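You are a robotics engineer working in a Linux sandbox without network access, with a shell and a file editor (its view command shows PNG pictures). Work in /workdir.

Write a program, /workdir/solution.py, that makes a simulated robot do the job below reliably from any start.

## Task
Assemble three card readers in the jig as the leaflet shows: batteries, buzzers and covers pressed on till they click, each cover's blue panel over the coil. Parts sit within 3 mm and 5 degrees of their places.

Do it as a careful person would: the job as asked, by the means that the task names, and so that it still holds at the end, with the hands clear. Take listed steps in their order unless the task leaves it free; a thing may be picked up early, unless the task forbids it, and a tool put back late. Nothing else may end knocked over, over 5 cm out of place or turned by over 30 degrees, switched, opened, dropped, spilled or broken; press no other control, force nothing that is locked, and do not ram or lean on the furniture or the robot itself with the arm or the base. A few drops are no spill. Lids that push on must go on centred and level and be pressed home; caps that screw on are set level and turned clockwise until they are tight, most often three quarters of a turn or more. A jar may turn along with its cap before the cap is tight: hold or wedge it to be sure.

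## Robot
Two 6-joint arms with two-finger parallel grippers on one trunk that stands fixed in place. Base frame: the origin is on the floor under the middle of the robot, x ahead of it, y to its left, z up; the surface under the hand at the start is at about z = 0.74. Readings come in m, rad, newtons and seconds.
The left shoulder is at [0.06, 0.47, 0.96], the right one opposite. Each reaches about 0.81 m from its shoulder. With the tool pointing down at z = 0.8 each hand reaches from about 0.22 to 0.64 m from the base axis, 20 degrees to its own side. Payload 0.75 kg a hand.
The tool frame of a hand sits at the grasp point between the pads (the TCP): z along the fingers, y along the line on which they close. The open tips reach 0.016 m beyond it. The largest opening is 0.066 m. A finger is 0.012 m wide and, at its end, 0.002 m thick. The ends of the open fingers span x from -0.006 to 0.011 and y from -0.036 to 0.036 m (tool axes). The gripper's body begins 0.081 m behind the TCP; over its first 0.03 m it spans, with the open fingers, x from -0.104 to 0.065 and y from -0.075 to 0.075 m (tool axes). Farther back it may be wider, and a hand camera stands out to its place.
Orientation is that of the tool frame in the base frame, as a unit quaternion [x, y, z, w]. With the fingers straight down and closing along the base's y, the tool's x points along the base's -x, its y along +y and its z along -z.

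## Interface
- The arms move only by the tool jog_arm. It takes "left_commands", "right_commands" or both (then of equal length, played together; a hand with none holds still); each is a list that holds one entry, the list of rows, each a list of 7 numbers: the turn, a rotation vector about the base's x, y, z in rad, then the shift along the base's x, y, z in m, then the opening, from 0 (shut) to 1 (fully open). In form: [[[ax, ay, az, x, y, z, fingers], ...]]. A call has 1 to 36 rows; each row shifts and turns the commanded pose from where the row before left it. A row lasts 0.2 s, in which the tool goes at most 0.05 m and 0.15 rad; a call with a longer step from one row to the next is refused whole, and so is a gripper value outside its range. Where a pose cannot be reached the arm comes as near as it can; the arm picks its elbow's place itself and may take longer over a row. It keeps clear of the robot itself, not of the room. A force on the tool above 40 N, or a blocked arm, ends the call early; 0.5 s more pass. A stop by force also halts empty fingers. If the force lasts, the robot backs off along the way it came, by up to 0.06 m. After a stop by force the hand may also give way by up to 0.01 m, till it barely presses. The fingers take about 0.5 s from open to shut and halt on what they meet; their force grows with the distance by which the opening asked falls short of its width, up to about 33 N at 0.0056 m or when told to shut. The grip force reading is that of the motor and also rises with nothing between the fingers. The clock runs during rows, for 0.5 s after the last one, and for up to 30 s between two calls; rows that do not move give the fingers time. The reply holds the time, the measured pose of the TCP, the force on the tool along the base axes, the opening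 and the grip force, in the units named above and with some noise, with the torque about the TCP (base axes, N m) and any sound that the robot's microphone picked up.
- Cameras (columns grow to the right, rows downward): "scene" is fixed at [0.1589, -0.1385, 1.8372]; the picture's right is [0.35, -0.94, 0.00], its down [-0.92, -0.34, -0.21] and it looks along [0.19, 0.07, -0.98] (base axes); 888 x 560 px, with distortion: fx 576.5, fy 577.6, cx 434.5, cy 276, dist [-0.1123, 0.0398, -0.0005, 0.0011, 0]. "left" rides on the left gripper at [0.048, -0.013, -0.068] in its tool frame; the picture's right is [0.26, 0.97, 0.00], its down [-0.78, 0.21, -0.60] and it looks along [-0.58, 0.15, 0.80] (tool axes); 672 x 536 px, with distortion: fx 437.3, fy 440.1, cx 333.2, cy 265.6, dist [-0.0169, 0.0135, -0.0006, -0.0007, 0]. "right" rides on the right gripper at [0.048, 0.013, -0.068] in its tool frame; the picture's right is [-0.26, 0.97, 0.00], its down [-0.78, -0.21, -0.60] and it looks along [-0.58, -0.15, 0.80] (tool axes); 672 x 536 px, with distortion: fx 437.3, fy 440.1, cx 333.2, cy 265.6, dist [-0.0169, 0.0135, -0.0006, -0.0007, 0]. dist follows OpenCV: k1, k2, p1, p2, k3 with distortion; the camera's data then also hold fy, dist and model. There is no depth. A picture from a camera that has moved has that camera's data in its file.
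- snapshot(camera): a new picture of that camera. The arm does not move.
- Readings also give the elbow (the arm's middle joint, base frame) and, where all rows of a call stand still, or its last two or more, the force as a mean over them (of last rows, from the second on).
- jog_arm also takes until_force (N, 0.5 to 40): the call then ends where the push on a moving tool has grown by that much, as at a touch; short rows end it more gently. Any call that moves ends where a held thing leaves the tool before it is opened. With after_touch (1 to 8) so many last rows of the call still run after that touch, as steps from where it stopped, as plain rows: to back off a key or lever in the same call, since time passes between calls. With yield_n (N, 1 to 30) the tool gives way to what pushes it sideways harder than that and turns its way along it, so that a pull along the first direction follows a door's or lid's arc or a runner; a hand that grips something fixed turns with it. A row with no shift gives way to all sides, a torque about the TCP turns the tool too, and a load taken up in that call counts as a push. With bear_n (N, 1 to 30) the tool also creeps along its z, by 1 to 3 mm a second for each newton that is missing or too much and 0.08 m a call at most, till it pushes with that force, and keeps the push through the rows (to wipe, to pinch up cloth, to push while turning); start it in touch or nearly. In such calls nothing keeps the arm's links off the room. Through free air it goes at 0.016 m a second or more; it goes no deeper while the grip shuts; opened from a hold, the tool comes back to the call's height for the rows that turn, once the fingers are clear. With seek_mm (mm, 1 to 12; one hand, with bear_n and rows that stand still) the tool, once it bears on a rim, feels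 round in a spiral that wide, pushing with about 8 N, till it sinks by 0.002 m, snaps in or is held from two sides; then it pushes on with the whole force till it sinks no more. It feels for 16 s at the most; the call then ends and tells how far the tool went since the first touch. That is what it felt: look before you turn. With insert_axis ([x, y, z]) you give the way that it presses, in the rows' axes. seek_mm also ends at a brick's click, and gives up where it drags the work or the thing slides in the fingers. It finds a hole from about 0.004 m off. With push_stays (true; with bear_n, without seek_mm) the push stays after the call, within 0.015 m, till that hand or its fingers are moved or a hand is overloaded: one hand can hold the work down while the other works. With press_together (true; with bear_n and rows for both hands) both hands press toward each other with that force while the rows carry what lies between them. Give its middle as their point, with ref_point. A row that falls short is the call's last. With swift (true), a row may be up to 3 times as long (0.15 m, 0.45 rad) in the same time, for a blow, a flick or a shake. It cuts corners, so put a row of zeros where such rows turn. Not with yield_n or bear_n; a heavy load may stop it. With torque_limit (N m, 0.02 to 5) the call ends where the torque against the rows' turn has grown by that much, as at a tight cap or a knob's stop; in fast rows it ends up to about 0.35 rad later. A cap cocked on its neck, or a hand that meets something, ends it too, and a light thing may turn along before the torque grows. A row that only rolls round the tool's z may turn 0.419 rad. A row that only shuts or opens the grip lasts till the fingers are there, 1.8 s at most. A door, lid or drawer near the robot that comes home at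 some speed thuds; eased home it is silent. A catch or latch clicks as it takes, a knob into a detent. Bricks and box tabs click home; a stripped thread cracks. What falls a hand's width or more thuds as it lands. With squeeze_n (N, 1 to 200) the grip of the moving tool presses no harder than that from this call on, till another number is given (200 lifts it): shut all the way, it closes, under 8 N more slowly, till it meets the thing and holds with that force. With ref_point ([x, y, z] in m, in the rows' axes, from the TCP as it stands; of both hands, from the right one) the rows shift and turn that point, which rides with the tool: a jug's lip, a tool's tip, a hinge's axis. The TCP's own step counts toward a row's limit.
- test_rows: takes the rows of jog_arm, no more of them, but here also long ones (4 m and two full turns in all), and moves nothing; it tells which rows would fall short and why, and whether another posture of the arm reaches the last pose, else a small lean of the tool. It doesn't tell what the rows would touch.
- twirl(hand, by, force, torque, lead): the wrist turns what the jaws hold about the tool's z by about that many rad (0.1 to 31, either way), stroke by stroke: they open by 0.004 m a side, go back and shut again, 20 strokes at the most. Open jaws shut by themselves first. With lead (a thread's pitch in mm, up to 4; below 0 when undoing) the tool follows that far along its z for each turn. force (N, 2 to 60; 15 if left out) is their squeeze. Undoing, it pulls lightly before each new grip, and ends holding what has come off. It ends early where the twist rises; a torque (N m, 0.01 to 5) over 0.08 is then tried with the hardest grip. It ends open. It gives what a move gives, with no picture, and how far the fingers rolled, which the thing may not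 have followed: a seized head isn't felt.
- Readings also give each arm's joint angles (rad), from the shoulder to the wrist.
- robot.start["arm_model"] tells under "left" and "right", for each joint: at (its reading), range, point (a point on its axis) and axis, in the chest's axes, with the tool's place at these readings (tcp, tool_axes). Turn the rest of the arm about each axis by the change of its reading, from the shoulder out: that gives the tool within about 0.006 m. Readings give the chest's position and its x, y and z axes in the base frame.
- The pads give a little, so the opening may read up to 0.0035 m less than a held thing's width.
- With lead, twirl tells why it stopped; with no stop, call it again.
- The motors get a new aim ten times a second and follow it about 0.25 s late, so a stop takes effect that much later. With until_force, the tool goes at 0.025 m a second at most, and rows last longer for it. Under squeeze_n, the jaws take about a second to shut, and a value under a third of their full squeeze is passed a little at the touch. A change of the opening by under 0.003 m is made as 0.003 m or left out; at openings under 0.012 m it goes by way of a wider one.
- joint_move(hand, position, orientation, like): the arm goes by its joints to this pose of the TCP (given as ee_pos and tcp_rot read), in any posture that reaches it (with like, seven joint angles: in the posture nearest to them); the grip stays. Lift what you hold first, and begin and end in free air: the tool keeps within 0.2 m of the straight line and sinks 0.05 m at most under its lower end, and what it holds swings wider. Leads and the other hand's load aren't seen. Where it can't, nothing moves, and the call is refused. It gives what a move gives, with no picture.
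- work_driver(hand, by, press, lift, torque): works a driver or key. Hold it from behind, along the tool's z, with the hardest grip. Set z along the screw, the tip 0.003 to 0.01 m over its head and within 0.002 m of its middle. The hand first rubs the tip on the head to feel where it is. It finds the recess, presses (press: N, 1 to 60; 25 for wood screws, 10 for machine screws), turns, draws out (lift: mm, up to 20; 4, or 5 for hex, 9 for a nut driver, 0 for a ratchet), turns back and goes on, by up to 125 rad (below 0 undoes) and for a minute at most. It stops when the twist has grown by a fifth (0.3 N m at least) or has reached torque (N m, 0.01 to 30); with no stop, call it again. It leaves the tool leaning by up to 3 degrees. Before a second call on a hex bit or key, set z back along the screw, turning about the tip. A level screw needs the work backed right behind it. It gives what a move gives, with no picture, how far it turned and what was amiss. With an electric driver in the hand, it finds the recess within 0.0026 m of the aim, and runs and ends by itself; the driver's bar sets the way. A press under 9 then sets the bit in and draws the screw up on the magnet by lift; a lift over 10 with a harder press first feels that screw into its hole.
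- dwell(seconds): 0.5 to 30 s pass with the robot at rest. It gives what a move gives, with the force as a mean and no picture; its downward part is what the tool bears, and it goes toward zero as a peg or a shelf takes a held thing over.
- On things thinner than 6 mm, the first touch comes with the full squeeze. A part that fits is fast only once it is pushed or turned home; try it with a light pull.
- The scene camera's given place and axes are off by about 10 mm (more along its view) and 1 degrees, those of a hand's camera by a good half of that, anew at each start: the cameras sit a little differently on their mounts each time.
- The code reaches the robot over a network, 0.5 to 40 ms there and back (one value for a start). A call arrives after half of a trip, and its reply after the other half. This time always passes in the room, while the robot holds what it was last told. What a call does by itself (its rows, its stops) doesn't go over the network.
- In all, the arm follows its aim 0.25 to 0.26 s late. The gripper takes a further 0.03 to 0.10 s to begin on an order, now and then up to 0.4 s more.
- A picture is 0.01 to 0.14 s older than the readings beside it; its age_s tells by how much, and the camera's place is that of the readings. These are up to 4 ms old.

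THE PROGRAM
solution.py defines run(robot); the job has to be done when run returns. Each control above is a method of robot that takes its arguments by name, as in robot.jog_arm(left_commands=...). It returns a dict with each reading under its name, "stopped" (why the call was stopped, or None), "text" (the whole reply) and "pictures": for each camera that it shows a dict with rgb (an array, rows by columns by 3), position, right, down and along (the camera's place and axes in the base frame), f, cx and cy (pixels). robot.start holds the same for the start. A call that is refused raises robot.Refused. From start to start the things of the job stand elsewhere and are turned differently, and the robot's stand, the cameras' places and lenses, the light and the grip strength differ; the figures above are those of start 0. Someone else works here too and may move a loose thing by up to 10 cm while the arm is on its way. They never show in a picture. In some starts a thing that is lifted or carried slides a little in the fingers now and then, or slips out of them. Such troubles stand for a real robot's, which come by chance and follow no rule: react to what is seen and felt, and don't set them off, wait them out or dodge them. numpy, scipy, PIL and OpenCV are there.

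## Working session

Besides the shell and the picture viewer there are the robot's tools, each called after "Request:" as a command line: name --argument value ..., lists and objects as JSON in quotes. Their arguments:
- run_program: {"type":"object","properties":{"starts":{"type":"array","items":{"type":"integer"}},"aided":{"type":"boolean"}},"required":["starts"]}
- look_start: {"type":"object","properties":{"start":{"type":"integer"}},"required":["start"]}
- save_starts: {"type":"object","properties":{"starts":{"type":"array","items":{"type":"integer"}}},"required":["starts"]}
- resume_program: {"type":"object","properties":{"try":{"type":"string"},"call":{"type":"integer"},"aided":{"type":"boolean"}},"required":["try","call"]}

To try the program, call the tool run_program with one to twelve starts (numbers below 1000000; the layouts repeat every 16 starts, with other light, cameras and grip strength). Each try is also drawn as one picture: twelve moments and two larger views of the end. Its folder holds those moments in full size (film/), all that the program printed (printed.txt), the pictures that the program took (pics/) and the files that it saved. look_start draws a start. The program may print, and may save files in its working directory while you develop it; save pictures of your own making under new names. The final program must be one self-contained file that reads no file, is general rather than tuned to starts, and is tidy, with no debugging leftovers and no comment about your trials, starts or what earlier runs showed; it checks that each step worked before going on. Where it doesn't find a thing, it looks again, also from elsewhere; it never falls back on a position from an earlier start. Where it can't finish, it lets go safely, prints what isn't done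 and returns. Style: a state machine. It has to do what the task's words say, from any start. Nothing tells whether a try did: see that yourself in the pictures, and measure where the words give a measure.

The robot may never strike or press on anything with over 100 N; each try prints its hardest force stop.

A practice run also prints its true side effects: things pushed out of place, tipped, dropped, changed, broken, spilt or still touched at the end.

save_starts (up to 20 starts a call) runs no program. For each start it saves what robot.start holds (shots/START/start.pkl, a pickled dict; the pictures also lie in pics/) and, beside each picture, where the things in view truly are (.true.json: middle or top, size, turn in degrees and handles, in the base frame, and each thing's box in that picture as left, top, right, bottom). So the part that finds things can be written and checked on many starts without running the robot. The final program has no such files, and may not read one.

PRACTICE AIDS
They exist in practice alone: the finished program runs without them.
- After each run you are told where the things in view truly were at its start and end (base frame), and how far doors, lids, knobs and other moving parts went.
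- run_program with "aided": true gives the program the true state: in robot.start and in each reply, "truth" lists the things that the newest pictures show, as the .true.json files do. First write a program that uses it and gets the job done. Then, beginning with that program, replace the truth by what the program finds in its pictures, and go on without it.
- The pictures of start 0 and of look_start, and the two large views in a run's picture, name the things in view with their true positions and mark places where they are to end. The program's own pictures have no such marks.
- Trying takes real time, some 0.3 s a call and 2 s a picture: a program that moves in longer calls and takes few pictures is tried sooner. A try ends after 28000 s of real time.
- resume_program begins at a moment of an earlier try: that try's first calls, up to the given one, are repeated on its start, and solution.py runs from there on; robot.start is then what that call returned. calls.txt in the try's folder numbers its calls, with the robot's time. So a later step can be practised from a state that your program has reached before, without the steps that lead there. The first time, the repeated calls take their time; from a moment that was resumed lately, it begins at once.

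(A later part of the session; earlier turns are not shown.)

```bash
cd /workdir; cat src/j_plan.py
```

```text
# ---------------------------------------------------------------- planning

HOVER = 35 * MM
TIP = np.array([3.5, 0, 16]) * MM
STAGING_COST = 6.0

# Where a part is gripped, in mm: (yaw of the hand, width) pairs, places along it, lowest tip, rolls in degrees.
GRIPS = {
    'chassis': (((90, 54), (270, 54)), (0, -20, 20), 2.0, (0, -5, 5)),
    'board': (((90, 42), (270, 42)), (-3, -7, 2), -1.2, (0,)),
    'battery': (((90, 18), (0, 32)), (0,), 6.5, (0, -10, 10)),
    'buzzer': (((0, 16),), (0,), 6.5, (0,)),
    'cover': (((90, 54), (270, 54)), (0, -20, 20), 6.0, (0, -6, 6, -12, 12)),
}


def rim_points(outline, z, spacing):
    """Points round a polygon at a height, all in mm, as metres."""
    runs = [np.linspace(a, b, int(norm(b - a) / spacing) + 2)[:-1] for a, b in zip(outline, np.roll(outline, -1, 0))]
    points = np.vstack(runs)
    return np.c_[points, np.full(len(points), z)] * MM


def finger_points(opening):
    half = np.vstack([rim_points(finger_section(opening / MM, back), 16 - back, 3 + back / 4)
                      for back in (0, 2, 4, 7, 10, 14, 19, 25, 32, 40, 50, 62)])
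    return np.vstack([half, half * [1, -1, 1]])


BODY_POINTS = np.vstack([rim_points(rect(-30, 65, -75, 75), -81, 10), rim_points(rect(-102, -30, -25, 25), -95, 10),
                         rim_points(rect(-111, 65, -25, 25), -117, 12), rim_points(rect(-45, 65, -75, 75), -125, 15),
                         rim_points(circle(0, 0, 55, 12), -200, 40)])


def hull_points(shape):
    outline = rect(shape.low[0], shape.high[0], shape.low[1], shape.high[1]) / MM
    return np.vstack([rim_points(outline, z / MM, 8) for z in (shape.low[2], shape.high[2])])


def view_cost(tools):
    """Leaning hands and grazing views are both worse."""
    lean = np.arccos(np.clip(-tools[..., 2, 2], -1, 1))
    slant = np.arccos(np.clip(0.47 * tools[..., 2, 0] - 0.88 * tools[..., 2, 2], -1, 1))
    return (lean / (35 * DEG)) ** 2 + (np.maximum(slant - 45 * DEG, 0) / (18 * DEG)) ** 2


class Grasp:
    """The tool's pose in a part's frame as the fingers close, and once the part has settled between them."""

    def __init__(self, yaw, pitch, roll, width, along, lowest):
        def placed(rotation):
            pose = frame(rotation=rotation)
            tips = carry(pose, finger_points(width))[:, 2].min()
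            return frame(np.r_[[0, along] - carry(pose, TIP - 2 * MM * UP)[:2], lowest - tips], rotation)

        self.pose, self.held, self.width = placed(hand_down(yaw, pitch, roll)), placed(hand_down(yaw, pitch)), width
        self.cost = view_cost(self.held) + (roll / (5 * DEG)) ** 2 + (along / 0.016) ** 2 + 0.3 * (width < 0.02)


def grasps_of(kind):
    sides, places, lowest, rolls = GRIPS[kind]
    return [Grasp(yaw * DEG, pitch * DEG, roll * DEG, width * MM, along * MM, lowest * MM)
            for yaw, width in sides for pitch in range(-40, 51, 5) for roll in rolls for along in places]


class Move:
    """One pick and place: to a seat or, with none, to a spot on the bench."""

    def __init__(self, cost, arm, part, grasp, turn, seat=None, spot=None):
        self.cost, self.arm, self.part, self.grasp, self.turn = cost, arm, part, grasp, turn
        self.seat, self.spot = seat, spot

    @property
    def tool(self):
        return self.part.pose @ self.turn @ self.grasp.pose


class Planner:
    def __init__(self, world):
        self.world = world
        self.grasps = {kind: grasps_of(kind) for kind in GRIPS}
        self.turns = {kind: np.array([frame(rotation=rot_z(2 * np.pi * k / count)) for k in range(count)])
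                      for kind, count in SYMMETRY.items()}
        self.fingers = {}

    def gap(self, points, skip=()):
        """The least distance of some points from the known things, up to 2 cm."""
        gap, low, high = 0.02, points.min(0), points.max(0)
        for thing in self.world.things:
            if thing not in skip and not isinstance(thing.parent, Arm):
                pose = thing.pose
                middle = carry(pose, thing.shape.middle)
                margin = 0.006 + min(thing.doubt, 0.03) if thing.kind == 'leaflet' else 0
                if norm(middle - np.clip(middle, low, high)) < thing.shape.radius + 0.02 + margin:
                    gap = min(gap, thing.shape.distance(carry(inv(pose), points), 0.02 + margin) - margin)
        return gap

    def finger_gap(self, tool, opening, skip=()):
        key = round(opening / MM)
        if key not in self.fingers:
            self.fingers[key] = finger_points(key * MM)
        return self.gap(carry(tool, self.fingers[key]), skip)

    def body_gap(self, tool, skip=()):
        points = carry(tool, BODY_POINTS)
        return min(self.gap(points, skip), points[:, 2].min() - TABLE_Z)

    def opening(self, tool, width, skip):
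        """The widest useful opening at which the hand fits round a part on the bench, or None."""
        if self.body_gap(tool, skip) > 6 * MM:
            for spare in (12, 8, 5):
                opening = min(width + spare * MM, WIDEST)
                if self.finger_gap(tool, opening, skip) > 1.5 * MM:
                    return opening
        return None

    def fits_seat(self, tool, width, margin=0.4 * MM):
        return self.body_gap(tool) > 10 * margin and all(
            self.finger_gap(tool, width + spare) > margin for spare in (0, 4 * MM))

    @staticmethod
    def strain(arm, tools):
        """How near the arm is to its limits at these poses; infinite where it cannot work."""
        joints, above = arm.solve(tools), tools.copy()
        above[..., 2, 3] += HOVER
        excess = [0.9 - joints[..., 2], np.abs(joints[..., 5]) - 2.6, 0.6 - joints[..., 4], joints[..., 4] - 1.9]
        return np.where(arm.reaches(tools) & arm.reaches(above), ((np.maximum(excess, 0) / 0.25) ** 2).sum(0), np.inf)

    def options(self, arm, kind, pose, held, fits):
        """For each grasp the cost and the best of the part's like turns, with the part at this pose."""
        grasps, turns = self.grasps[kind], self.turns[kind]
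        tools = pose @ turns[:, None] @ np.array([grasp.held if held else grasp.pose for grasp in grasps])
        strains = self.strain(arm, tools)
        costs, best = np.full(len(grasps), np.inf), np.zeros(len(grasps), int)
        for g in np.flatnonzero(np.isfinite(strains).any(0)):
            for t in np.argsort(strains[:, g]):
                if np.isfinite(strains[t, g]) and fits(tools[t, g], grasps[g].width):
                    costs[g], best[g] = strains[t, g], t
                    break
        return costs, best

    def spots(self, part):
        """Poses for a part on the bench as [place, yaw], how cramped each is, and where each small part is in the way."""
        world = self.world
        free = world.bare.astype(np.uint8)
        movable = [thing for thing in world.things if thing.loose and thing.kind in ('battery', 'buzzer')] + [part]
        for thing in sorted(world.things, key=lambda thing: thing not in movable):
            covered = fill_shape(np.zeros_like(free), thing.shape, thing.pose,
                                 lambda points: (points[:, :2] - AREA_LOW) / MAP_CELL)
            if thing not in movable:
                free[covered > 0] = 0
            elif thing.pose[2, 3] < TABLE_Z + 2 * MM:
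                free[cv2.dilate(covered, np.ones((5, 5), np.uint8)) > 0] = 1
        room = cv2.distanceTransform(np.pad(free, 1), cv2.DIST_L2, 5)[1:-1, 1:-1] * MAP_CELL
        half = part.shape.high[:2]
        places = world.cells[::2, ::2][room[::2, ::2] > half[0] + 0.01]
        poses = np.array([frame([0, 0, TABLE_Z], rot_z(yaw)) for yaw in np.arange(24) * 15 * DEG])
        poses = np.repeat(poses[None], len(places), 0)
        poses[..., :2, 3] = places[:, None]
        outline = rim_points(rect(*np.outer(half / MM, [-1, 1]).ravel()), 0, 12)
        points = poses[..., None, :2, 3] + outline[:, :2] @ poses[..., :2, :2].swapaxes(-1, -2)
        cells = np.clip(np.round((points - AREA_LOW) / MAP_CELL).astype(int), 0, np.array(room.shape[::-1]) - 1)
        room, blocked = room[cells[..., 1], cells[..., 0]].min(-1), {}
        for thing in movable:
            if thing is not part:
                local = ((thing.middle[:2] - poses[..., :2, 3])[..., None, :] @ poses[..., :2, :2])[..., 0, :]
                gap = norm(np.maximum(np.abs(local) - half, 0)) - norm(thing.shape.high[:2])
                blocked[thing] = gap < 0.008
                room = np.where(blocked[thing], room, np.minimum(room, gap + 0.006))
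        return poses, np.where(room > 0.011, (np.maximum(0.028 - room, 0) / 0.012) ** 2, np.inf), blocked

    def via_spots(self, kind, poses, usable, ends):
        """The cheapest grasp between each spot and one end of a journey: its cost, arm and number."""
        grasps, count = self.grasps[kind], SYMMETRY[kind]
        best = np.full(usable.shape + (3,), np.inf)
        for a, (arm, costs) in enumerate(zip(self.world.arms, ends)):
            near = usable & (norm(poses[..., :3, 3] - arm.kinematics.shoulder) < 0.8)
            leans = {}
            for g in np.argsort(costs)[:np.isfinite(costs).sum()]:
                leans.setdefault(tuple(np.round(grasps[g].held[:3, :3].ravel(), 3)), g)
            for g in leans.values():
                cost = np.full(usable.shape, np.inf)
                cost[near] = costs[g] + self.strain(arm, poses[near] @ grasps[g].held)
                cost = np.tile(cost.reshape(len(cost), count, -1).min(1), count)
                better = cost < best[..., 0]
                best[better] = np.c_[cost[better], np.tile([a, g], (better.sum(), 1))]
        return best

    def picks(self, part):
        return [self.options(arm, part.kind, part.pose, False, lambda tool, width: self.opening(tool, width, [part]))
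                for arm in self.world.arms]

    def next_move(self, parts, seats):
        """The cheapest way to bring one of these parts to one of these seats, or nearer to it."""
        kind, arms = parts[0].kind, self.world.arms
        grasps, turns = self.grasps[kind], self.turns[kind]
        own = np.array([grasp.cost for grasp in grasps])
        picks = {part: self.picks(part) for part in parts}
        drops = {seat: [self.options(arm, kind, seat.pose, True, self.fits_seat)[0] + own + seat.failures
                        for arm in arms] for seat in seats}
        moves = []
        for part in parts:
            for seat in seats:
                for arm, (costs, best), drop in zip(arms, picks[part], drops[seat]):
                    g = np.argmin(costs + drop)
                    moves.append(Move(costs[g] + drop[g] + 2 * part.failures, arm, part, grasps[g], turns[best[g]], seat))
        if min(move.cost for move in moves) > STAGING_COST:
            for part in parts:
                moves += self.to_bench(part, picks[part], np.min(list(drops.values()), 0))
        if min(move.cost for move in moves) == np.inf:
            for part in parts:
                moves += self.to_bench(part, picks[part], liking=self.liking_for_the_middle)
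        move = min(moves, key=lambda move: move.cost)
        return move if np.isfinite(move.cost) else None

    def liking_for_the_middle(self, part, places):
        distances = norm(places - [0.33, 0])
        return np.where(distances < norm(part.middle[:2] - [0.33, 0]) - 0.05, 10 * distances, np.inf)

    def to_bench(self, part, picks, drops=None, liking=None):
        """A move to a spot from which one of `drops` follows, or to one that is liked; a list of one move or none.

        If a small part lies on the best spot, the move is the one that puts that part aside."""
        kind, arms, grasps = part.kind, self.world.arms, self.grasps[part.kind]
        poses, total, blocked = self.spots(part)
        total += sum(blocked.values()) * (1e3 if liking else STAGING_COST) + STAGING_COST + 2 * part.failures
        if liking:
            total += liking(part, poses[..., :2, 3])
        if not (total < 1e3).any():
            return []
        own = np.array([grasp.cost for grasp in grasps])
        legs = [self.via_spots(kind, poses, total < 1e3, [costs + 0.6 * own for costs, _ in picks])]
        if drops is not None:
            legs.append(self.via_spots(kind, poses, np.isfinite(legs[0][..., 0]), drops))
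        total += sum(leg[..., 0] for leg in legs)
        for index in zip(*np.unravel_index(np.argsort(total, axis=None)[:600], total.shape)):
            if total[index] > 1e3:
                break
            spot, blockers = poses[index], [thing for thing, mask in blocked.items() if mask[index]]
            hands = [leg[index][1:].astype(int) for leg in legs]
            if any(self.best_tool(arms[a], kind, spot, grasps[g].held,
                                  lambda tool: self.opening(tool, grasps[g].width, [part] + blockers)) is None
                   for a, g in hands):
                continue
            if not blockers:
                a, g = hands[0]
                return [Move(total[index], arms[a], part, grasps[g], self.turns[kind][picks[a][1][g]], spot=spot)]
            moves = self.to_bench(blockers[0], self.picks(blockers[0]), liking=lambda thing, places: np.where(
                norm(places - spot[:2, 3]) > 0.13, 8 * norm(places - thing.middle[:2]), np.inf))
            for move in moves:
                move.cost = total[index]
            return moves
        return []

    def best_tool(self, arm, kind, pose, hold, fits):
        """The tool's best pose, among a part's like turns, for the part at a pose with the tool at `hold` in it."""
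        tools = pose @ self.turns[kind] @ hold
        strains = self.strain(arm, tools) + 0.02 * norm(arm.solve(tools) - arm.joints)
        return next((tools[k] for k in np.argsort(strains) if np.isfinite(strains[k]) and fits(tools[k])), None)

    def route(self, arm, goal):
        """Joint angles through which an arm reaches a pose, well clear of everything."""
        load = carry(arm.held.value, hull_points(arm.held.shape)) if arm.held else np.zeros((0, 3))
        hand = np.vstack([BODY_POINTS, finger_points(max(arm.width, arm.grip * WIDEST))[::3], load])

        def clearance(joints):
            points = carry(arm.tool(joints), hand)
            return min(self.gap(points), points[:, 2].min() - TABLE_Z - 0.02)

        def drawn_in(pose, height, back):
            inward = unit(np.r_[arm.kinematics.shoulder[:2] - pose[:2, 3], 0])
            return shifted(pose, back * inward + max(height - pose[2, 3], 0) * UP)

        start, end = arm.pose, arm.solve(goal)
        needed, routes = min(0.016, clearance(arm.joints), clearance(end)) - 0.002, []
        for rise, back in ((None, 0), (0, 0), (0.025, 0), (0.05, 0.02), (0.07, 0.08), (0.1, 0.16)):
            height = min(max(start[2, 3], goal[2, 3]), 0.85) + (rise or 0)
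            vias = [] if rise is None else [drawn_in(pose, height, back) for pose in (start, goal)]
            knots = [arm.joints] + [np.clip(arm.solve(via), JOINT_LOW, JOINT_HIGH) for via in vias] + [end]
            path = np.vstack([np.linspace(a, b, int(np.abs(b - a).max() / 0.06) + 3) for a, b in zip(knots, knots[1:])])
            routes.append((min(map(clearance, path)), knots[1:]))
            if routes[-1][0] >= needed:
                break
        return max(routes, key=lambda route: route[0])[1]
```

```bash
cd /workdir; cat src/k_job.py; cat dev/rec.py dev/rp.py; cat pl
```

```text
# ----------------------------------------------------------------- the job

ORDER = ('chassis', 'board', 'battery', 'buzzer', 'cover')
PRESSED = ('battery', 'buzzer', 'cover')
SEAT_PLACES = {'board': (0, 22, 11.9), 'battery': (-12.5, -30.1, 8.9), 'buzzer': (12.5, -32.05, 8.9),
               'cover': (0, 0, 8.9)}
RIMS = {'chassis': 6.3 * MM, 'board': 6.1 * MM, 'battery': 5 * MM, 'buzzer': 5.2 * MM, 'cover': 9.1 * MM}
LOOKOUTS = ((0.29, 0.1, -12), (0.29, 0.31, -12), (0.29, 0.52, -12), (0.42, 0.5, 0), (0.41, 0.3, 0), (0.38, 0.12, 0))


class Seat:
    """The place of one part: a nest of the jig, or a place in that nest's chassis."""

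    def __init__(self, world, kind, nest, chassis=None):
        self.world, self.kind, self.nest, self.chassis = world, kind, nest, chassis
        place = SEAT_PLACES[kind] if chassis else ((nest - 1) * NEST_PITCH, 0, PAD_TOP)
        self.place, self.part, self.done, self.failures = frame(np.array(place) * MM), None, False, 0

    @property
    def base(self):
        return self.chassis.part if self.chassis else self.world.jig

    @property
    def pose(self):
        return self.base.pose @ self.place

    def offset(self, pose):
        """The shift and turn of a part at this pose from where it belongs."""
        between = inv(self.pose) @ pose
        yaw = yaw_of(between)
        turn = yaw - wrap(yaw, 2 * np.pi / SYMMETRY[self.kind])
        return six_of(between @ frame(rotation=rot_z(-turn)))


class Job:
    """The state machine. Each state is a method that returns the next one."""

    def __init__(self, robot):
        self.robot, self.world = robot, World(robot)
        self.planner = Planner(self.world)
        nests = [Seat(self.world, 'chassis', nest) for nest in range(3)]
        self.seats = nests + [Seat(self.world, kind, nest.nest, nest) for kind in ORDER[1:] for nest in nests]
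        self.move, self.troubles = None, 0

    def run(self):
        state = self.survey
        while state:
            try:
                state = state()
            except Trouble as trouble:
                print(f'{state.__name__}: {trouble}')
                self.troubles += 1
                state = self.recover if self.troubles < 6 else None

    # Getting about

    def park(self, arm):
        if not arm.parked:
            self.go(arm, frame([0.28, 0.47 * arm.side, 0.97], hand_down()))
            arm.parked = True

    def go(self, arm, goal):
        if not arm.in_step:
            arm.sync()
        arm.parked = False
        arm.follow(self.planner.route(arm, goal), rest=2)

    def travel(self, arm, goal):
        for other in self.world.arms:
            if other is not arm:
                self.park(other)
        self.go(arm, goal)

    def rise(self, arm, height=HOVER):
        arm.line(shifted(arm.pose, height * UP), rest=2)

    def look_out(self, arm, x, y, pitch, yaw=0.0):
        arm.grip = 0.0 if arm.calibrated else 1.0
        self.travel(arm, frame([x, y * arm.side, 0.95], hand_down(yaw * arm.side * DEG, pitch * DEG)))
        self.world.look(arm).review().discover()

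    # States

    def survey(self):
        world = self.world
        for arm in world.arms:
            Sight(world, arm, self.robot.start['pictures'][arm.name]).review().discover()
        for arm in world.arms[::-1]:
            for number, lookout in enumerate(LOOKOUTS):
                if number < 2 or not world.jig or any(world.count(kind) < 3 for kind in ORDER):
                    self.look_out(arm, *lookout)
        return self.choose

    def choose(self):
        waiting = [seat for seat in self.seats if not seat.done]
        if not waiting:
            return self.finish
        kind = waiting[0].kind
        if not self.world.loose(kind):
            return self.search
        self.move = self.planner.next_move(self.world.loose(kind), [seat for seat in waiting if seat.kind == kind])
        if self.move is None:
            raise Trouble(f'no way to bring a {kind} to its place')
        return self.approach

    def search(self):
        kind = next(seat.kind for seat in self.seats if not seat.done)
        for arm in self.world.arms:
            for lookout in LOOKOUTS:
                self.look_out(arm, *lookout)
                if self.world.loose(kind):
                    return self.choose
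        raise Trouble(f'no {kind} in sight')

    def approach(self):
        arm, part, grasp = self.move.arm, self.move.part, self.move.grasp
        arm.grip = min(1.0, (grasp.width + 12 * MM) / WIDEST)
        self.travel(arm, shifted(self.move.tool, HOVER * UP))
        expected = part.middle
        sight = self.world.look(arm).review(expected, 0.1).discover(expected, 0.13)
        if part not in sight.seen:
            part.failures += 1
            return self.choose
        opening = self.planner.opening(self.move.tool, grasp.width, [part])
        if opening is None or not arm.reaches(self.move.tool, 0.05):
            return self.choose
        arm.open(opening)
        return self.grip

    def grip(self):
        arm, part, grasp = self.move.arm, self.move.part, self.move.grasp
        tips = carry(grasp.pose, finger_points(grasp.width))[:, 2].min()
        above = shifted(self.move.tool, (part.shape.high[2] - tips + 3 * MM) * UP)
        arm.line(above)
        arm.settle(above, TIP, 1.5 * MM, 2 * MM)
        if not self.world.look(arm).measure(part, NUDGED):
            self.rise(arm)
            part.failures += 1
            return self.choose
        goal = shifted(self.move.tool, max(0, TABLE_Z - part.pose[2, 3] - tips) * UP)
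        arm.settle(shifted(goal, (above[2, 3] - goal[2, 3]) * UP), TIP, MM, 2 * MM)
        arm.line(goal)
        error = arm.settle(goal, TIP, MM, 0.5 * MM, 3)
        if abs(error[2]) > 2 * MM:
            raise Trouble(f'the fingers do not get down beside the {part.kind}')
        arm.relax()
        arm.open(0)
        if not -4.5 * MM < arm.width - grasp.width < 2 * MM:
            raise Trouble(f'the fingers did not close on the {part.kind}')
        hold = inv(arm.pose) @ part.pose
        hold = frame(hold[:3, 3] * [1, 0, 1], inv(self.move.turn @ grasp.held)[:3, :3])
        part.put(arm.pose @ hold, spread_of((1.5, 1.5, 1.5), (3, 3, 2)), arm)
        arm.held = part
        self.rise(arm)
        self.check_hold(self.world.look(arm))
        return self.align if self.move.seat else self.set_down

    def check_hold(self, sight):
        arm = sight.arm
        if arm.width < self.move.grasp.width - 6 * MM:
            raise Trouble(f'the {arm.held.kind} left the fingers')
        self.world.belief.loosen(arm.held, 0.1 * SLIPPED)
        return sight.measure(arm.held, spread_of(3, 5))

    def placing(self, pose):
        """The tool's pose that puts the held part at this pose."""
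        arm, part = self.move.arm, self.move.part
        tools = pose @ self.planner.turns[part.kind] @ inv(part.value)
        return tools[np.argmin(norm(arm.solve(tools) - arm.joints))]

    def set_down(self):
        arm, part, width = self.move.arm, self.move.part, self.move.grasp.width
        spot = self.move.spot
        goal = self.planner.best_tool(arm, part.kind, spot, inv(part.value), lambda t: self.planner.opening(t, width, [part]))
        if goal is None:
            goal = self.placing(spot)
        self.travel(arm, shifted(goal, HOVER * UP))
        sight = self.world.look(arm)
        self.check_hold(sight)
        sight.review(spot[:3, 3], 0.1).discover(spot[:3, 3], 0.13)
        goal = self.placing(spot)
        arm.line(shifted(goal, 3 * MM * UP))
        arm.settle(shifted(goal, 3 * MM * UP), part.value[:3, 3], 1.5 * MM, MM)
        arm.line(shifted(goal, -2 * MM * UP), stride=0.004)
        arm.relax()
        pose = levelled(part.pose)
        pose[2, 3] = TABLE_Z
        arm.open(width + 8 * MM)
        arm.held = None
        part.put(pose, spread_of((3, 3, 0.3), (0.2, 0.2, 4)))
        self.rise(arm)
        self.world.look(arm).review(pose[:3, 3], 0.1)
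        return self.choose

    def align(self):
        arm, part, seat, width = self.move.arm, self.move.part, self.move.seat, self.move.grasp.width
        goal = self.planner.best_tool(arm, part.kind, seat.pose, inv(part.value),
                                      lambda tool: self.planner.fits_seat(tool, width, 0))
        if goal is None:
            print('no best tool')
            goal = self.placing(seat.pose)
        self.travel(arm, shifted(goal, HOVER * UP))
        for height in (RIMS[part.kind] + 4 * MM, RIMS[part.kind] + 2 * MM):
            sight = self.world.look(arm)
            self.check_hold(sight)
            sight.review(seat.pose[:3, 3], 0.08)
            goal = shifted(self.placing(seat.pose), height * UP)
            if norm(pose_error(arm.pose, goal)[:3]) > 8 * MM:
                arm.line(goal)
            arm.settle(goal, part.value[:3, 3])
        return self.insert

    def insert(self):
        arm, part, seat = self.move.arm, self.move.part, self.move.seat
        goal = self.placing(seat.pose)
        arm.line(shifted(goal, -1.5 * MM * UP), stride=0.003)
        print('  lowered', np.round(seat.offset(part.pose) * [1e3, 1e3, 1e3, 57, 57, 57], 1))
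        joints, clicks = arm.joints, arm.clicks
        for force in (4, 8, 13, 19, 26) if part.kind in PRESSED else (4,):
            arm.send([arm.lean(joints, part.pose[:3, 3], -force * UP)], rest=1, stride=0.006)
            print('  pressed', force, np.round(seat.offset(part.pose) * [1e3, 1e3, 1e3, 57, 57, 57], 1), arm.clicks)
            if arm.clicks > clicks:
                break
        arm.relax()
        return self.release

    def release(self):
        arm, part, seat = self.move.arm, self.move.part, self.move.seat
        arm.open(self.move.grasp.width + 4 * MM)
        arm.held, seat.part, seat.done = None, part, True
        offset = seat.offset(part.pose)
        pose = seat.pose @ inv(step(offset)) @ inv(seat.pose) @ part.pose
        part.put(pose, spread_of((0.5, 0.5, 2), (1.5, 1.5, 1)), seat.base)
        self.rise(arm)
        sight = self.world.look(arm)
        seen = sight.measure(self.world.jig), sight.measure(seat.base), sight.measure(part, spread_of(3, 5))
        sight.review(seat.pose[:3, 3], 0.08)
        print('  seated', seen, np.round(seat.offset(part.pose) * [1e3, 1e3, 1e3, 57, 57, 57], 1))
        return self.choose

    def recover(self):
        arm = self.move.arm
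        if arm.held:
            self.world.forget(arm.held)
            arm.held = None
        arm.grip = min(1.0, (self.move.grasp.width + 8 * MM) / WIDEST)
        arm.jog([np.zeros(6)] + [[0, 0, 0, 0, 0, 0.015]] * 3)
        arm.sync()
        self.world.look(arm).review().discover()
        return self.choose

    def finish(self):
        for arm in self.world.arms:
            self.park(arm)


def run(robot):
    Job(robot).run()


# ======== dev recorder (not part of the final file)
import pickle, io, time, traceback, builtins
_G=globals()
np.set_printoptions(precision=1,suppress=True,linewidth=220,floatmode='fixed')
def mmdeg(e): return np.asarray(e)*([1e3]*3+[1/DEG]*3)
class _P(pickle.Pickler):
    def persistent_id(s,o):
        if isinstance(o,type) and _G.get(o.__name__) is o and o.__name__ not in ('Rotation',): return ('cls',o.__name__)
        if isinstance(o,Shape):
            for k,v in SHAPES.items():
                if v is o: return ('shape',k)
        if isinstance(o,Rec): return ('robot',0)
        if isinstance(o,Planner): return ('planner',0)
        if isinstance(o,np.ndarray) and o.ndim==3 and o.shape[2]==2 and o.size>20000: return ('cells',0)
def _dump(o):
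    b=io.BytesIO(); _P(b).dump(o); return b.getvalue()
class Rec:
    def __init__(s,r): s._r=r; s.start=r.start; s._log=[]; s._n=0; s._t=0; s._job=None; s._truth=None; s._state=''
    def __getattr__(s,name):
        f=getattr(s._r,name)
        if name=='Refused' or not callable(f): return f
        def call(**k):
            dump=_dump(s._job) if name=='snapshot' else None
            rep=f(**k); s._n+=1; s._t=rep.get('t',s._t); s._truth=rep.get('truth',s._truth)
            r={a:b for a,b in rep.items() if a not in('pictures','arm_model')}
            r['pictures']={c:{a:b for a,b in p.items() if a!='rgb'} for c,p in (rep.get('pictures') or {}).items()}
            s._log.append(dict(n=s._n,kind=name,args=k,reply=r,dump=dump,state=s._state))
            odd=[l for l in rep['text'].splitlines() if not l.startswith(('t:','left_','right_','chest','truth','left joints','right joints')) and name!='snapshot']
            if odd or rep.get('stopped'): print('    #%d'%s._n,rep.get('stopped'),odd)
            return rep
        return call
_R=[None]
def _wrap(cls,name,after=None,before=None):
    f=getattr(cls,name)
    def g(self,*a,**k):
        c=before(self,*a,**k) if before else None
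        r=f(self,*a,**k)
        if after: after(self,r,c,*a,**k)
        return r
    g.__name__=name; setattr(cls,name,g)
def _nm(t): return '%s(%.0f,%.0f)'%(t.kind[:4],*(t.pose[:2,3]*1e3))
def _st(name):
    def b(self):
        R=_R[0]; R._state=name; m=self.move; x=''
        if name=='approach': x='%s %s pitch %.0f -> %s cost %.1f'%(m.arm.name,_nm(m.part),np.degrees(np.arcsin(-m.grasp.held[2,0])),('nest %d'%m.seat.nest) if m.seat else 'spot %s'%(m.spot[:2,3]*1e3),m.cost)
        if name!='choose': print('[#%d %.0fs cpu%.0f] %s %s'%(R._n,R._t,time.process_time(),name.upper(),x),flush=True)
    _wrap(Job,name,before=b)
for _n in STATES_DEV:
    if hasattr(Job,_n): _st(_n)
_wrap(Arm,'settle',before=lambda s,*a,**k:_R[0]._n,after=lambda s,r,c,*a,**k:print('    settle %d'%(_R[0]._n-c),mmdeg(r)))
_wrap(Arm,'open',after=lambda s,r,c,w:print('    open %.1f -> %.1f'%(w*1e3,s.width*1e3)))
def _acc(s,r,c,t,fit):
    s.__dict__.setdefault('_notes',[]).append('%s q%.2f s%.0f'%(t.kind[:4],fit.quality,fit.surprise))
    if isinstance(t.parent,Arm): print('    held #%d q%.2f n%d s%.0f'%(_R[0]._n,fit.quality,fit.count,fit.surprise),mmdeg(six_of(inv(c)@t.value)))
_wrap(Sight,'accept',before=lambda s,t,f:t.value.copy(),after=_acc)
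_wrap(Sight,'measure',after=lambda s,r,c,t,*a,**k:None if r else print('    unseen #%d'%_R[0]._n,_nm(t)))
_wrap(Sight,'review',after=lambda s,r,c,*a,**k:print('    look #%d %s:'%(_R[0]._n,s.arm.name[0]),', '.join(s.__dict__.get('_notes',[]))))
_wrap(Sight,'examine',before=lambda s,*a:len(s.world.things),after=lambda s,r,c,*a:print('    new',_nm(s.world.things[c]),s._notes[-1]) if len(s.world.things)>c else None)
_wrap(World,'forget',before=lambda s,t:print('    forget',_nm(t)))
def run(robot):
    R=_R[0]=Rec(robot)
    try:
        R._job=Job(R); R._job.run()
    except BaseException:
        print(traceback.format_exc())
    print('END t=%.0f calls=%d cpu=%.0f'%(R._t,R._n,time.process_time()))
    pickle.dump(dict(log=R._log,start={k:v for k,v in robot.start.items()},end=_dump(R._job)),open('log.pkl','wb'))
exec(open('/workdir/dev/tools.py').read())
import io
_G=globals()
def mmdeg(e): return np.asarray(e)*([1e3]*3+[1/DEG]*3)
_CELLS=np.dstack(np.meshgrid(*(np.arange(a,b,MAP_CELL) for a,b in zip(AREA_LOW,AREA_HIGH))))
class _U(pickle.Unpickler):
    def persistent_load(s,p):
        k,v=p
        return {'cls':lambda:_G[v],'shape':lambda:SHAPES[v],'robot':lambda:None,'planner':lambda:None,'cells':lambda:_CELLS}[k]()
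class Run:
    def __init__(s,name):
        s.dir=glob.glob(f'/workdir/runs/{name}')[0]; d=pickle.load(open(s.dir+'/log.pkl','rb')); s.log=d['log']; s.start=d['start']; s.end=d['end']
        s.by={e['n']:e for e in s.log}; s.snaps=[e['n'] for e in s.log if e['kind']=='snapshot']
        s.files=sorted([f for f in glob.glob(s.dir+'/pics/*.png') if int(os.path.basename(f).split('_')[0])>0],key=lambda f:int(os.path.basename(f).split('_')[0]))[-len(s.snaps):]
    def job(s,n):
        j=_U(io.BytesIO(s.by[n]['dump'] if n else s.end)).load(); return j
    def pic(s,n):
        e=s.by[n]; h=e['args']['camera']; p=dict(e['reply']['pictures'][h]); p['rgb']=cv2.imread(s.files[s.snaps.index(n)])[:,:,::-1].copy(); return h,p
    def sight(s,n):
        j=s.job(n); h,p=s.pic(n); w=j.world; arm=w.arms[h=='right']; S=Sight(w,arm,p); S.job=j; return S
def overlay(S,things=None,f=1,poses=None,crop=None,flip=False):
    items=[]
    for k,th in enumerate(things or S.world.things):
        if S.shows(th):
            P=S.in_camera(th.pose) if poses is None else poses[k]
            o=Outline(S.view,[(th.shape,P)]+S.scene(th),0); px=S.view.pixels(carry(P,o.points))
            if len(px)==0: continue
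            fo,no,w=o.match(S.view,P,3); ok=(np.abs(((fo-px)*no).sum(1))<1.2)&(w>0.1)
            items+=[(px[ok],(0,255,0)),(px[~ok],(0,0,255))]
    return draw(S.view,items,f,crop,flip)
def truth_at(R,n):
    for k in range(n,0,-1):
        t=R.by[k]['reply'].get('truth')
        if t: return t
    return R.start.get('truth',[])
def errs(j,T):
    out=[]
    for th in j.world.things:
        tt=[t for t in T if KIND.get(t['name'])==th.kind]
        if not tt or isinstance(th.parent,Arm): continue
        d=[norm(np.array(t['centre'][:2])-th.pose[:2,3]) for t in tt]; t=tt[np.argmin(d)]
        if min(d)>0.03: continue
        sd=np.sqrt(np.diag(th.belief.doubt(th.links(frame(th.pose[:3,3])))))
        out.append('%s %+.0f,%+.0f,%+.1f (%.1f,%.1f)'%(th.kind[:4],*(th.pose[:2,3]-t['centre'][:2])*1e3,(th.pose[2,3]-t['foot_top_z'][0])*1e3,sd[0]*1e3,sd[1]*1e3))
    return out
def readq(r,h):
    K=KS[h]; joints=np.array(r[f'{h}_joint angles'])[JOINT_SLOTS]*JOINT_SIGNS[h]; told=toolpose(r,h); w=np.repeat([6.0,0.5],3)
    J=K.jacobian(joints)*w[:,None]; e=pose_error(K.tool(joints),told)*w
    return joints+np.linalg.solve(J.T@J+np.eye(6),J.T@e)
def motions(R):
    cmd={}; last={}; out=[]
    for e in R.log:
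        a=e['args']
        if e['kind']=='joint_move':
            h=a['hand']; cmd[h]=frame(a['position'],Rotation.from_quat(a['orientation']).as_matrix()); last[h]=(KS[h].solve(cmd[h]),readq(e['reply'],h))
        elif e['kind']=='jog_arm':
            h='left' if 'left_commands' in a else 'right'; rows=np.array(a[h+'_commands'][0]); path=[]
            if h not in cmd: continue
            for r in rows: cmd[h]=frame(cmd[h][:3,3]+r[3:6],spin(r[:3])@cmd[h][:3,:3]); path.append(KS[h].solve(cmd[h]))
            q=readq(e['reply'],h); out.append(dict(n=e['n'],h=h,state=e['state'],rows=len(rows),path=np.array(path),aim=path[-1],q=q,aim0=last[h][0],q0=last[h][1],t=e['reply']['t'],grip=rows[-1,6])); last[h]=(path[-1],q)
    return out
#!/bin/bash
# pl RUN : printed log without noise
sed -E 's/"(left|right) joints allow[^"]*",? ?//' /workdir/runs/$1*/printed.txt | grep -v -E '^    #[0-9]+ None \[\]'
```

```bash
cd /workdir; ls runs runs/007_start1 shots | head -80; ./pl 007_start1 | head -150
```

```text
runs:
002_start0
003_start0
004_start0
005_start1
005_start14
005_start6
006_start3
006_start7
007_start1
007_start8
008_start6
009_start22
009_start38
009_start54
009_start6
010_start6
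011_start22
011_start6

runs/007_start1:
calls.txt
film
film.png
log.pkl
pics
printed.txt
solution.py

shots:
0
1
10
11
12
13
14
15
2
3
4
5
6
7
8
9
[#0 0s cpu3] SURVEY 
    look #0 l: 
    new jig(504,59) leaf q1.00 s1
    new chas(516,266) chas q0.72 s0
    new chas(483,366) chas q0.79 s1
    new boar(362,377) boar q0.83 s1
    new boar(362,299) boar q0.77 s1
    new boar(364,223) boar q0.87 s1
    new batt(372,120) batt q0.78 s0
    look #0 r: leaf q0.94 s1, jig q0.86 s1, batt q0.87 s0
    new cove(509,-174) cove q0.99 s1
    new cove(328,-106) cove q0.97 s0
    new batt(586,-263) batt q1.00 s1
    look #5 r: jig q0.86 s0, cove q0.86 s0
    new buzz(318,46) buzz q0.90 s0
    look #7 r: cove q1.00 s0, cove q0.94 s0
    look #9 r: 
    new cove(388,-390) cove q0.98 s2
    new buzz(580,-343) buzz q0.96 s0
    look #11 r: buzz q0.97 s1
    look #13 r: cove q0.82 s1, cove q1.00 s1
    new buzz(428,-293) buzz q0.89 s0
    look #15 r: jig q0.84 s0, buzz q0.97 s0
    look #18 l: boar q0.74 s0, boar q0.70 s1, boar q0.86 s0, buzz q0.93 s0
    new batt(266,81) batt q0.93 s1
    unseen #20 chas(479,370)
    look #20 l: boar q0.75 s4
    look #22 l: boar q0.74 s0
    look #24 l: chas q0.79 s3
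    look #26 l: jig q0.85 s3, chas q0.74 s1, chas q0.81 s0, boar q0.85 s5
    new chas(553,551) chas q0.77 s0
[#26 51s cpu23] APPROACH left chas(514,271) pitch 0 -> nest 0 cost 0.0
    look #28 l: chas q0.80 s1
    open 66.0 -> 65.8
[#28 56s cpu24] GRIP 
    settle 0 [ 0.8 -0.4  1.5  0.1 -0.2 -0.1]
    settle 1 [ 0.3 -0.2  0.6 -0.0 -0.2 -0.2]
    settle 2 [-0.7  0.5  0.4  0.2  0.1 -0.2]
    open 0.0 -> 52.7
    held #39 q0.73 n2200 s0 [ 0.1  0.5  0.5  0.1  0.1 -0.1]
[#39 67s cpu26] ALIGN 
    held #41 q0.72 n2191 s0 [ 0.0 -0.0  0.0 -0.0 -0.0 -0.0]
    look #41 l: chas q0.72 s0
    settle 5 [ 0.6 -0.7  1.2 -0.1 -0.3  0.2]
    held #49 q0.71 n2198 s0 [ 0.0  0.0 -0.0  0.0 -0.0  0.0]
    look #49 l: chas q0.71 s0
    settle 1 [-0.4  0.1 -0.7  0.1  0.0  0.2]
[#50 78s cpu28] INSERT 
  lowered [ 0.9  0.6  1.0  0.3 -0.0  0.3]
  pressed 4 [ 0.9  0.6  0.9  0.3 -0.0  0.3] 0
[#53 82s cpu28] RELEASE 
    open 58.0 -> 57.8
    look #56 l: jig q0.66 s1, jig q0.67 s0, chas q0.75 s2
  seated (True, True, True) [ 0.2  0.9  0.6  0.1 -0.2  0.1]
[#56 84s cpu30] APPROACH left chas(554,550) pitch -10 -> nest 1 cost 0.1
    look #58 l: chas q0.74 s1
    open 66.0 -> 65.8
[#58 92s cpu30] GRIP 
    settle 1 [-0.9  0.2 -1.7  0.1  0.3  0.1]
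    settle 3 [-0.1 -0.0  0.3 -0.0 -0.1  0.1]
    settle 3 [ 0.6  1.1  0.8  0.2 -0.3  0.3]
    open 0.0 -> 52.7
    held #73 q0.64 n1956 s1 [-0.1  0.4  1.4 -0.1  0.0  0.2]
[#73 105s cpu32] ALIGN 
    held #75 q0.61 n1882 s2 [ 0.1 -0.3 -4.2 -1.9 -0.3 -0.1]
    look #75 l: chas q0.61 s2
    settle 5 [-1.7 -0.1 -0.8  0.1  0.5 -0.2]
    held #83 q0.62 n1892 s0 [-0.0  0.0  0.0  0.0 -0.0  0.0]
    look #83 l: chas q0.62 s0
    settle 5 [-1.2  0.8 -0.1  0.2  0.3  0.2]
[#88 125s cpu35] INSERT 
  lowered [ 0.7  0.6  0.9  0.1 -0.2 -0.1]
  pressed 4 [ 0.9  0.6  0.8  0.1 -0.3 -0.0] 0
[#91 130s cpu35] RELEASE 
    open 58.0 -> 57.8
    look #94 l: jig q0.88 s2, jig q0.88 s0, chas q0.70 s0
  seated (True, True, True) [ 0.5  0.1  0.2 -0.3  0.1 -0.1]
[#94 133s cpu36] APPROACH left chas(479,371) pitch -40 -> nest 2 cost 3.5
    look #96 l: chas q0.63 s0
    open 66.0 -> 65.8
[#96 140s cpu37] GRIP 
    settle 5 [ 0.0  0.7  0.1 -0.0  0.0  0.2]
    settle 0 [ 0.3  0.4  0.1 -0.0  0.0  0.0]
    settle 0 [-0.5  0.6 -0.1 -0.3  0.1  0.2]
    open 0.0 -> 52.7
    held #109 q0.52 n1778 s0 [ 0.1  0.0  0.1 -0.4 -0.5  0.3]
[#109 152s cpu38] ALIGN 
    held #111 q0.62 n1777 s0 [-0.0  0.1  0.1  0.1 -0.0  0.1]
    look #111 l: chas q0.62 s0
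    settle 4 [ 0.2 -0.2 -0.7  0.1 -0.1 -0.2]
    held #118 q0.61 n1775 s0 [-0.0  0.1  0.0  0.1  0.1  0.0]
    look #118 l: chas q0.61 s0
    settle 1 [-0.1 -0.5 -0.9 -0.1  0.2  0.0]
[#119 166s cpu39] INSERT 
  lowered [ 0.1  0.5  0.8  0.2 -0.1  0.1]
  pressed 4 [ 0.3  0.2  0.0 -0.6 -0.4  0.3] 0
[#122 170s cpu39] RELEASE 
    open 58.0 -> 57.8
    look #125 l: jig q0.68 s3, jig q0.68 s1, chas q0.56 s1
  seated (True, True, True) [ 0.3 -0.3 -0.1 -0.5 -0.4 -0.2]
[#125 172s cpu41] APPROACH left boar(363,227) pitch 0 -> nest 0 cost 0.0
    look #127 l: boar q0.80 s6, batt q0.94 s2
    open 54.0 -> 53.7
[#127 177s cpu41] GRIP 
    settle 0 [-1.2  0.1 -1.1 -0.2  0.4  0.2]
    settle 2 [-0.3  0.1 -0.3 -0.1  0.0 -0.1]
    settle 0 [-0.2  0.2 -0.4 -0.0 -0.0 -0.2]
    open 0.0 -> 41.0
    held #137 q0.56 n630 s0 [-0.0  0.5  0.1  0.1 -0.9  0.0]
[#137 186s cpu42] ALIGN 
    held #139 q0.61 n620 s1 [-0.0 -0.1 -0.1 -0.5  0.3  0.0]
    look #139 l: boar q0.61 s1, chas q0.76 s1
    settle 5 [-2.6  2.4 -4.5  0.4  0.5  0.4]
    held #147 q0.66 n619 s0 [-0.0 -0.1 -0.0 -0.2  0.2  0.0]
    look #147 l: boar q0.66 s0, chas q0.58 s2, chas q0.79 s1
    settle 4 [-0.3 -0.0  0.4  0.0  0.1  0.0]
[#151 200s cpu43] INSERT 
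  lowered [ 0.3 -0.2  1.9  0.1 -0.3 -0.1]
  pressed 4 [ 0.5 -0.2  1.8  0.1 -0.3 -0.1] 0
[#154 205s cpu43] RELEASE 
    open 46.0 -> 46.0
    look #157 l: jig q0.80 s1, chas q0.59 s2, boar q0.84 s2, chas q0.70 s2
  seated (True, True, True) [ 0.2 -0.0  2.7 -0.4 -0.5 -0.1]
[#157 207s cpu44] APPROACH left boar(359,381) pitch -40 -> nest 1 cost 1.3
    look #159 l: boar q0.91 s2, boar q0.83 s6
    open 54.0 -> 54.0
[#159 214s cpu44] GRIP 
    settle 1 [-1.0  0.5 -0.9 -0.0  0.3 -0.3]
    settle 0 [-0.9  0.3 -0.8 -0.3  0.3 -0.3]
    settle 3 [-0.1 -1.6  0.8 -0.4 -0.1 -0.2]
    open 0.0 -> 41.0
    held #171 q0.70 n490 s1 [-0.1 -0.5  0.9 -0.2  2.2 -0.1]
[#171 224s cpu44] ALIGN 
no best tool
    held #173 q0.81 n495 s0 [-0.0  0.1 -0.0  0.2  0.2  0.0]
    look #173 l: boar q0.81 s0, chas q0.60 s0, chas q0.75 s2
    settle 5 [ 1.5 -1.1  1.7 -0.2 -0.2 -0.1]
    held #181 q0.80 n494 s0 [ 0.0  0.0  0.0 -0.1 -0.0  0.0]
    look #181 l: boar q0.80 s0, chas q0.54 s1
    settle 3 [-0.0  0.1  0.2  0.1  0.0 -0.1]
[#184 238s cpu46] INSERT 
  lowered [ 0.9  1.7  2.7  0.1 -0.2  0.0]
  pressed 4 [ 0.6  1.3  2.2 -0.5 -0.7  0.5] 0
[#187 242s cpu46] RELEASE 
    open 46.0 -> 46.0
    look #190 l: jig q0.66 s0, chas q0.60 s2, boar q0.91 s3, chas q0.75 s1
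  seated (True, True, True) [ 0.3  0.8  2.7 -0.1 -1.0  0.4]
[#190 244s cpu47] APPROACH left boar(359,304) pitch 0 -> spot [370.0   0.0] cost 6.8
    look #192 l: boar q0.87 s2
    open 54.0 -> 54.0
```

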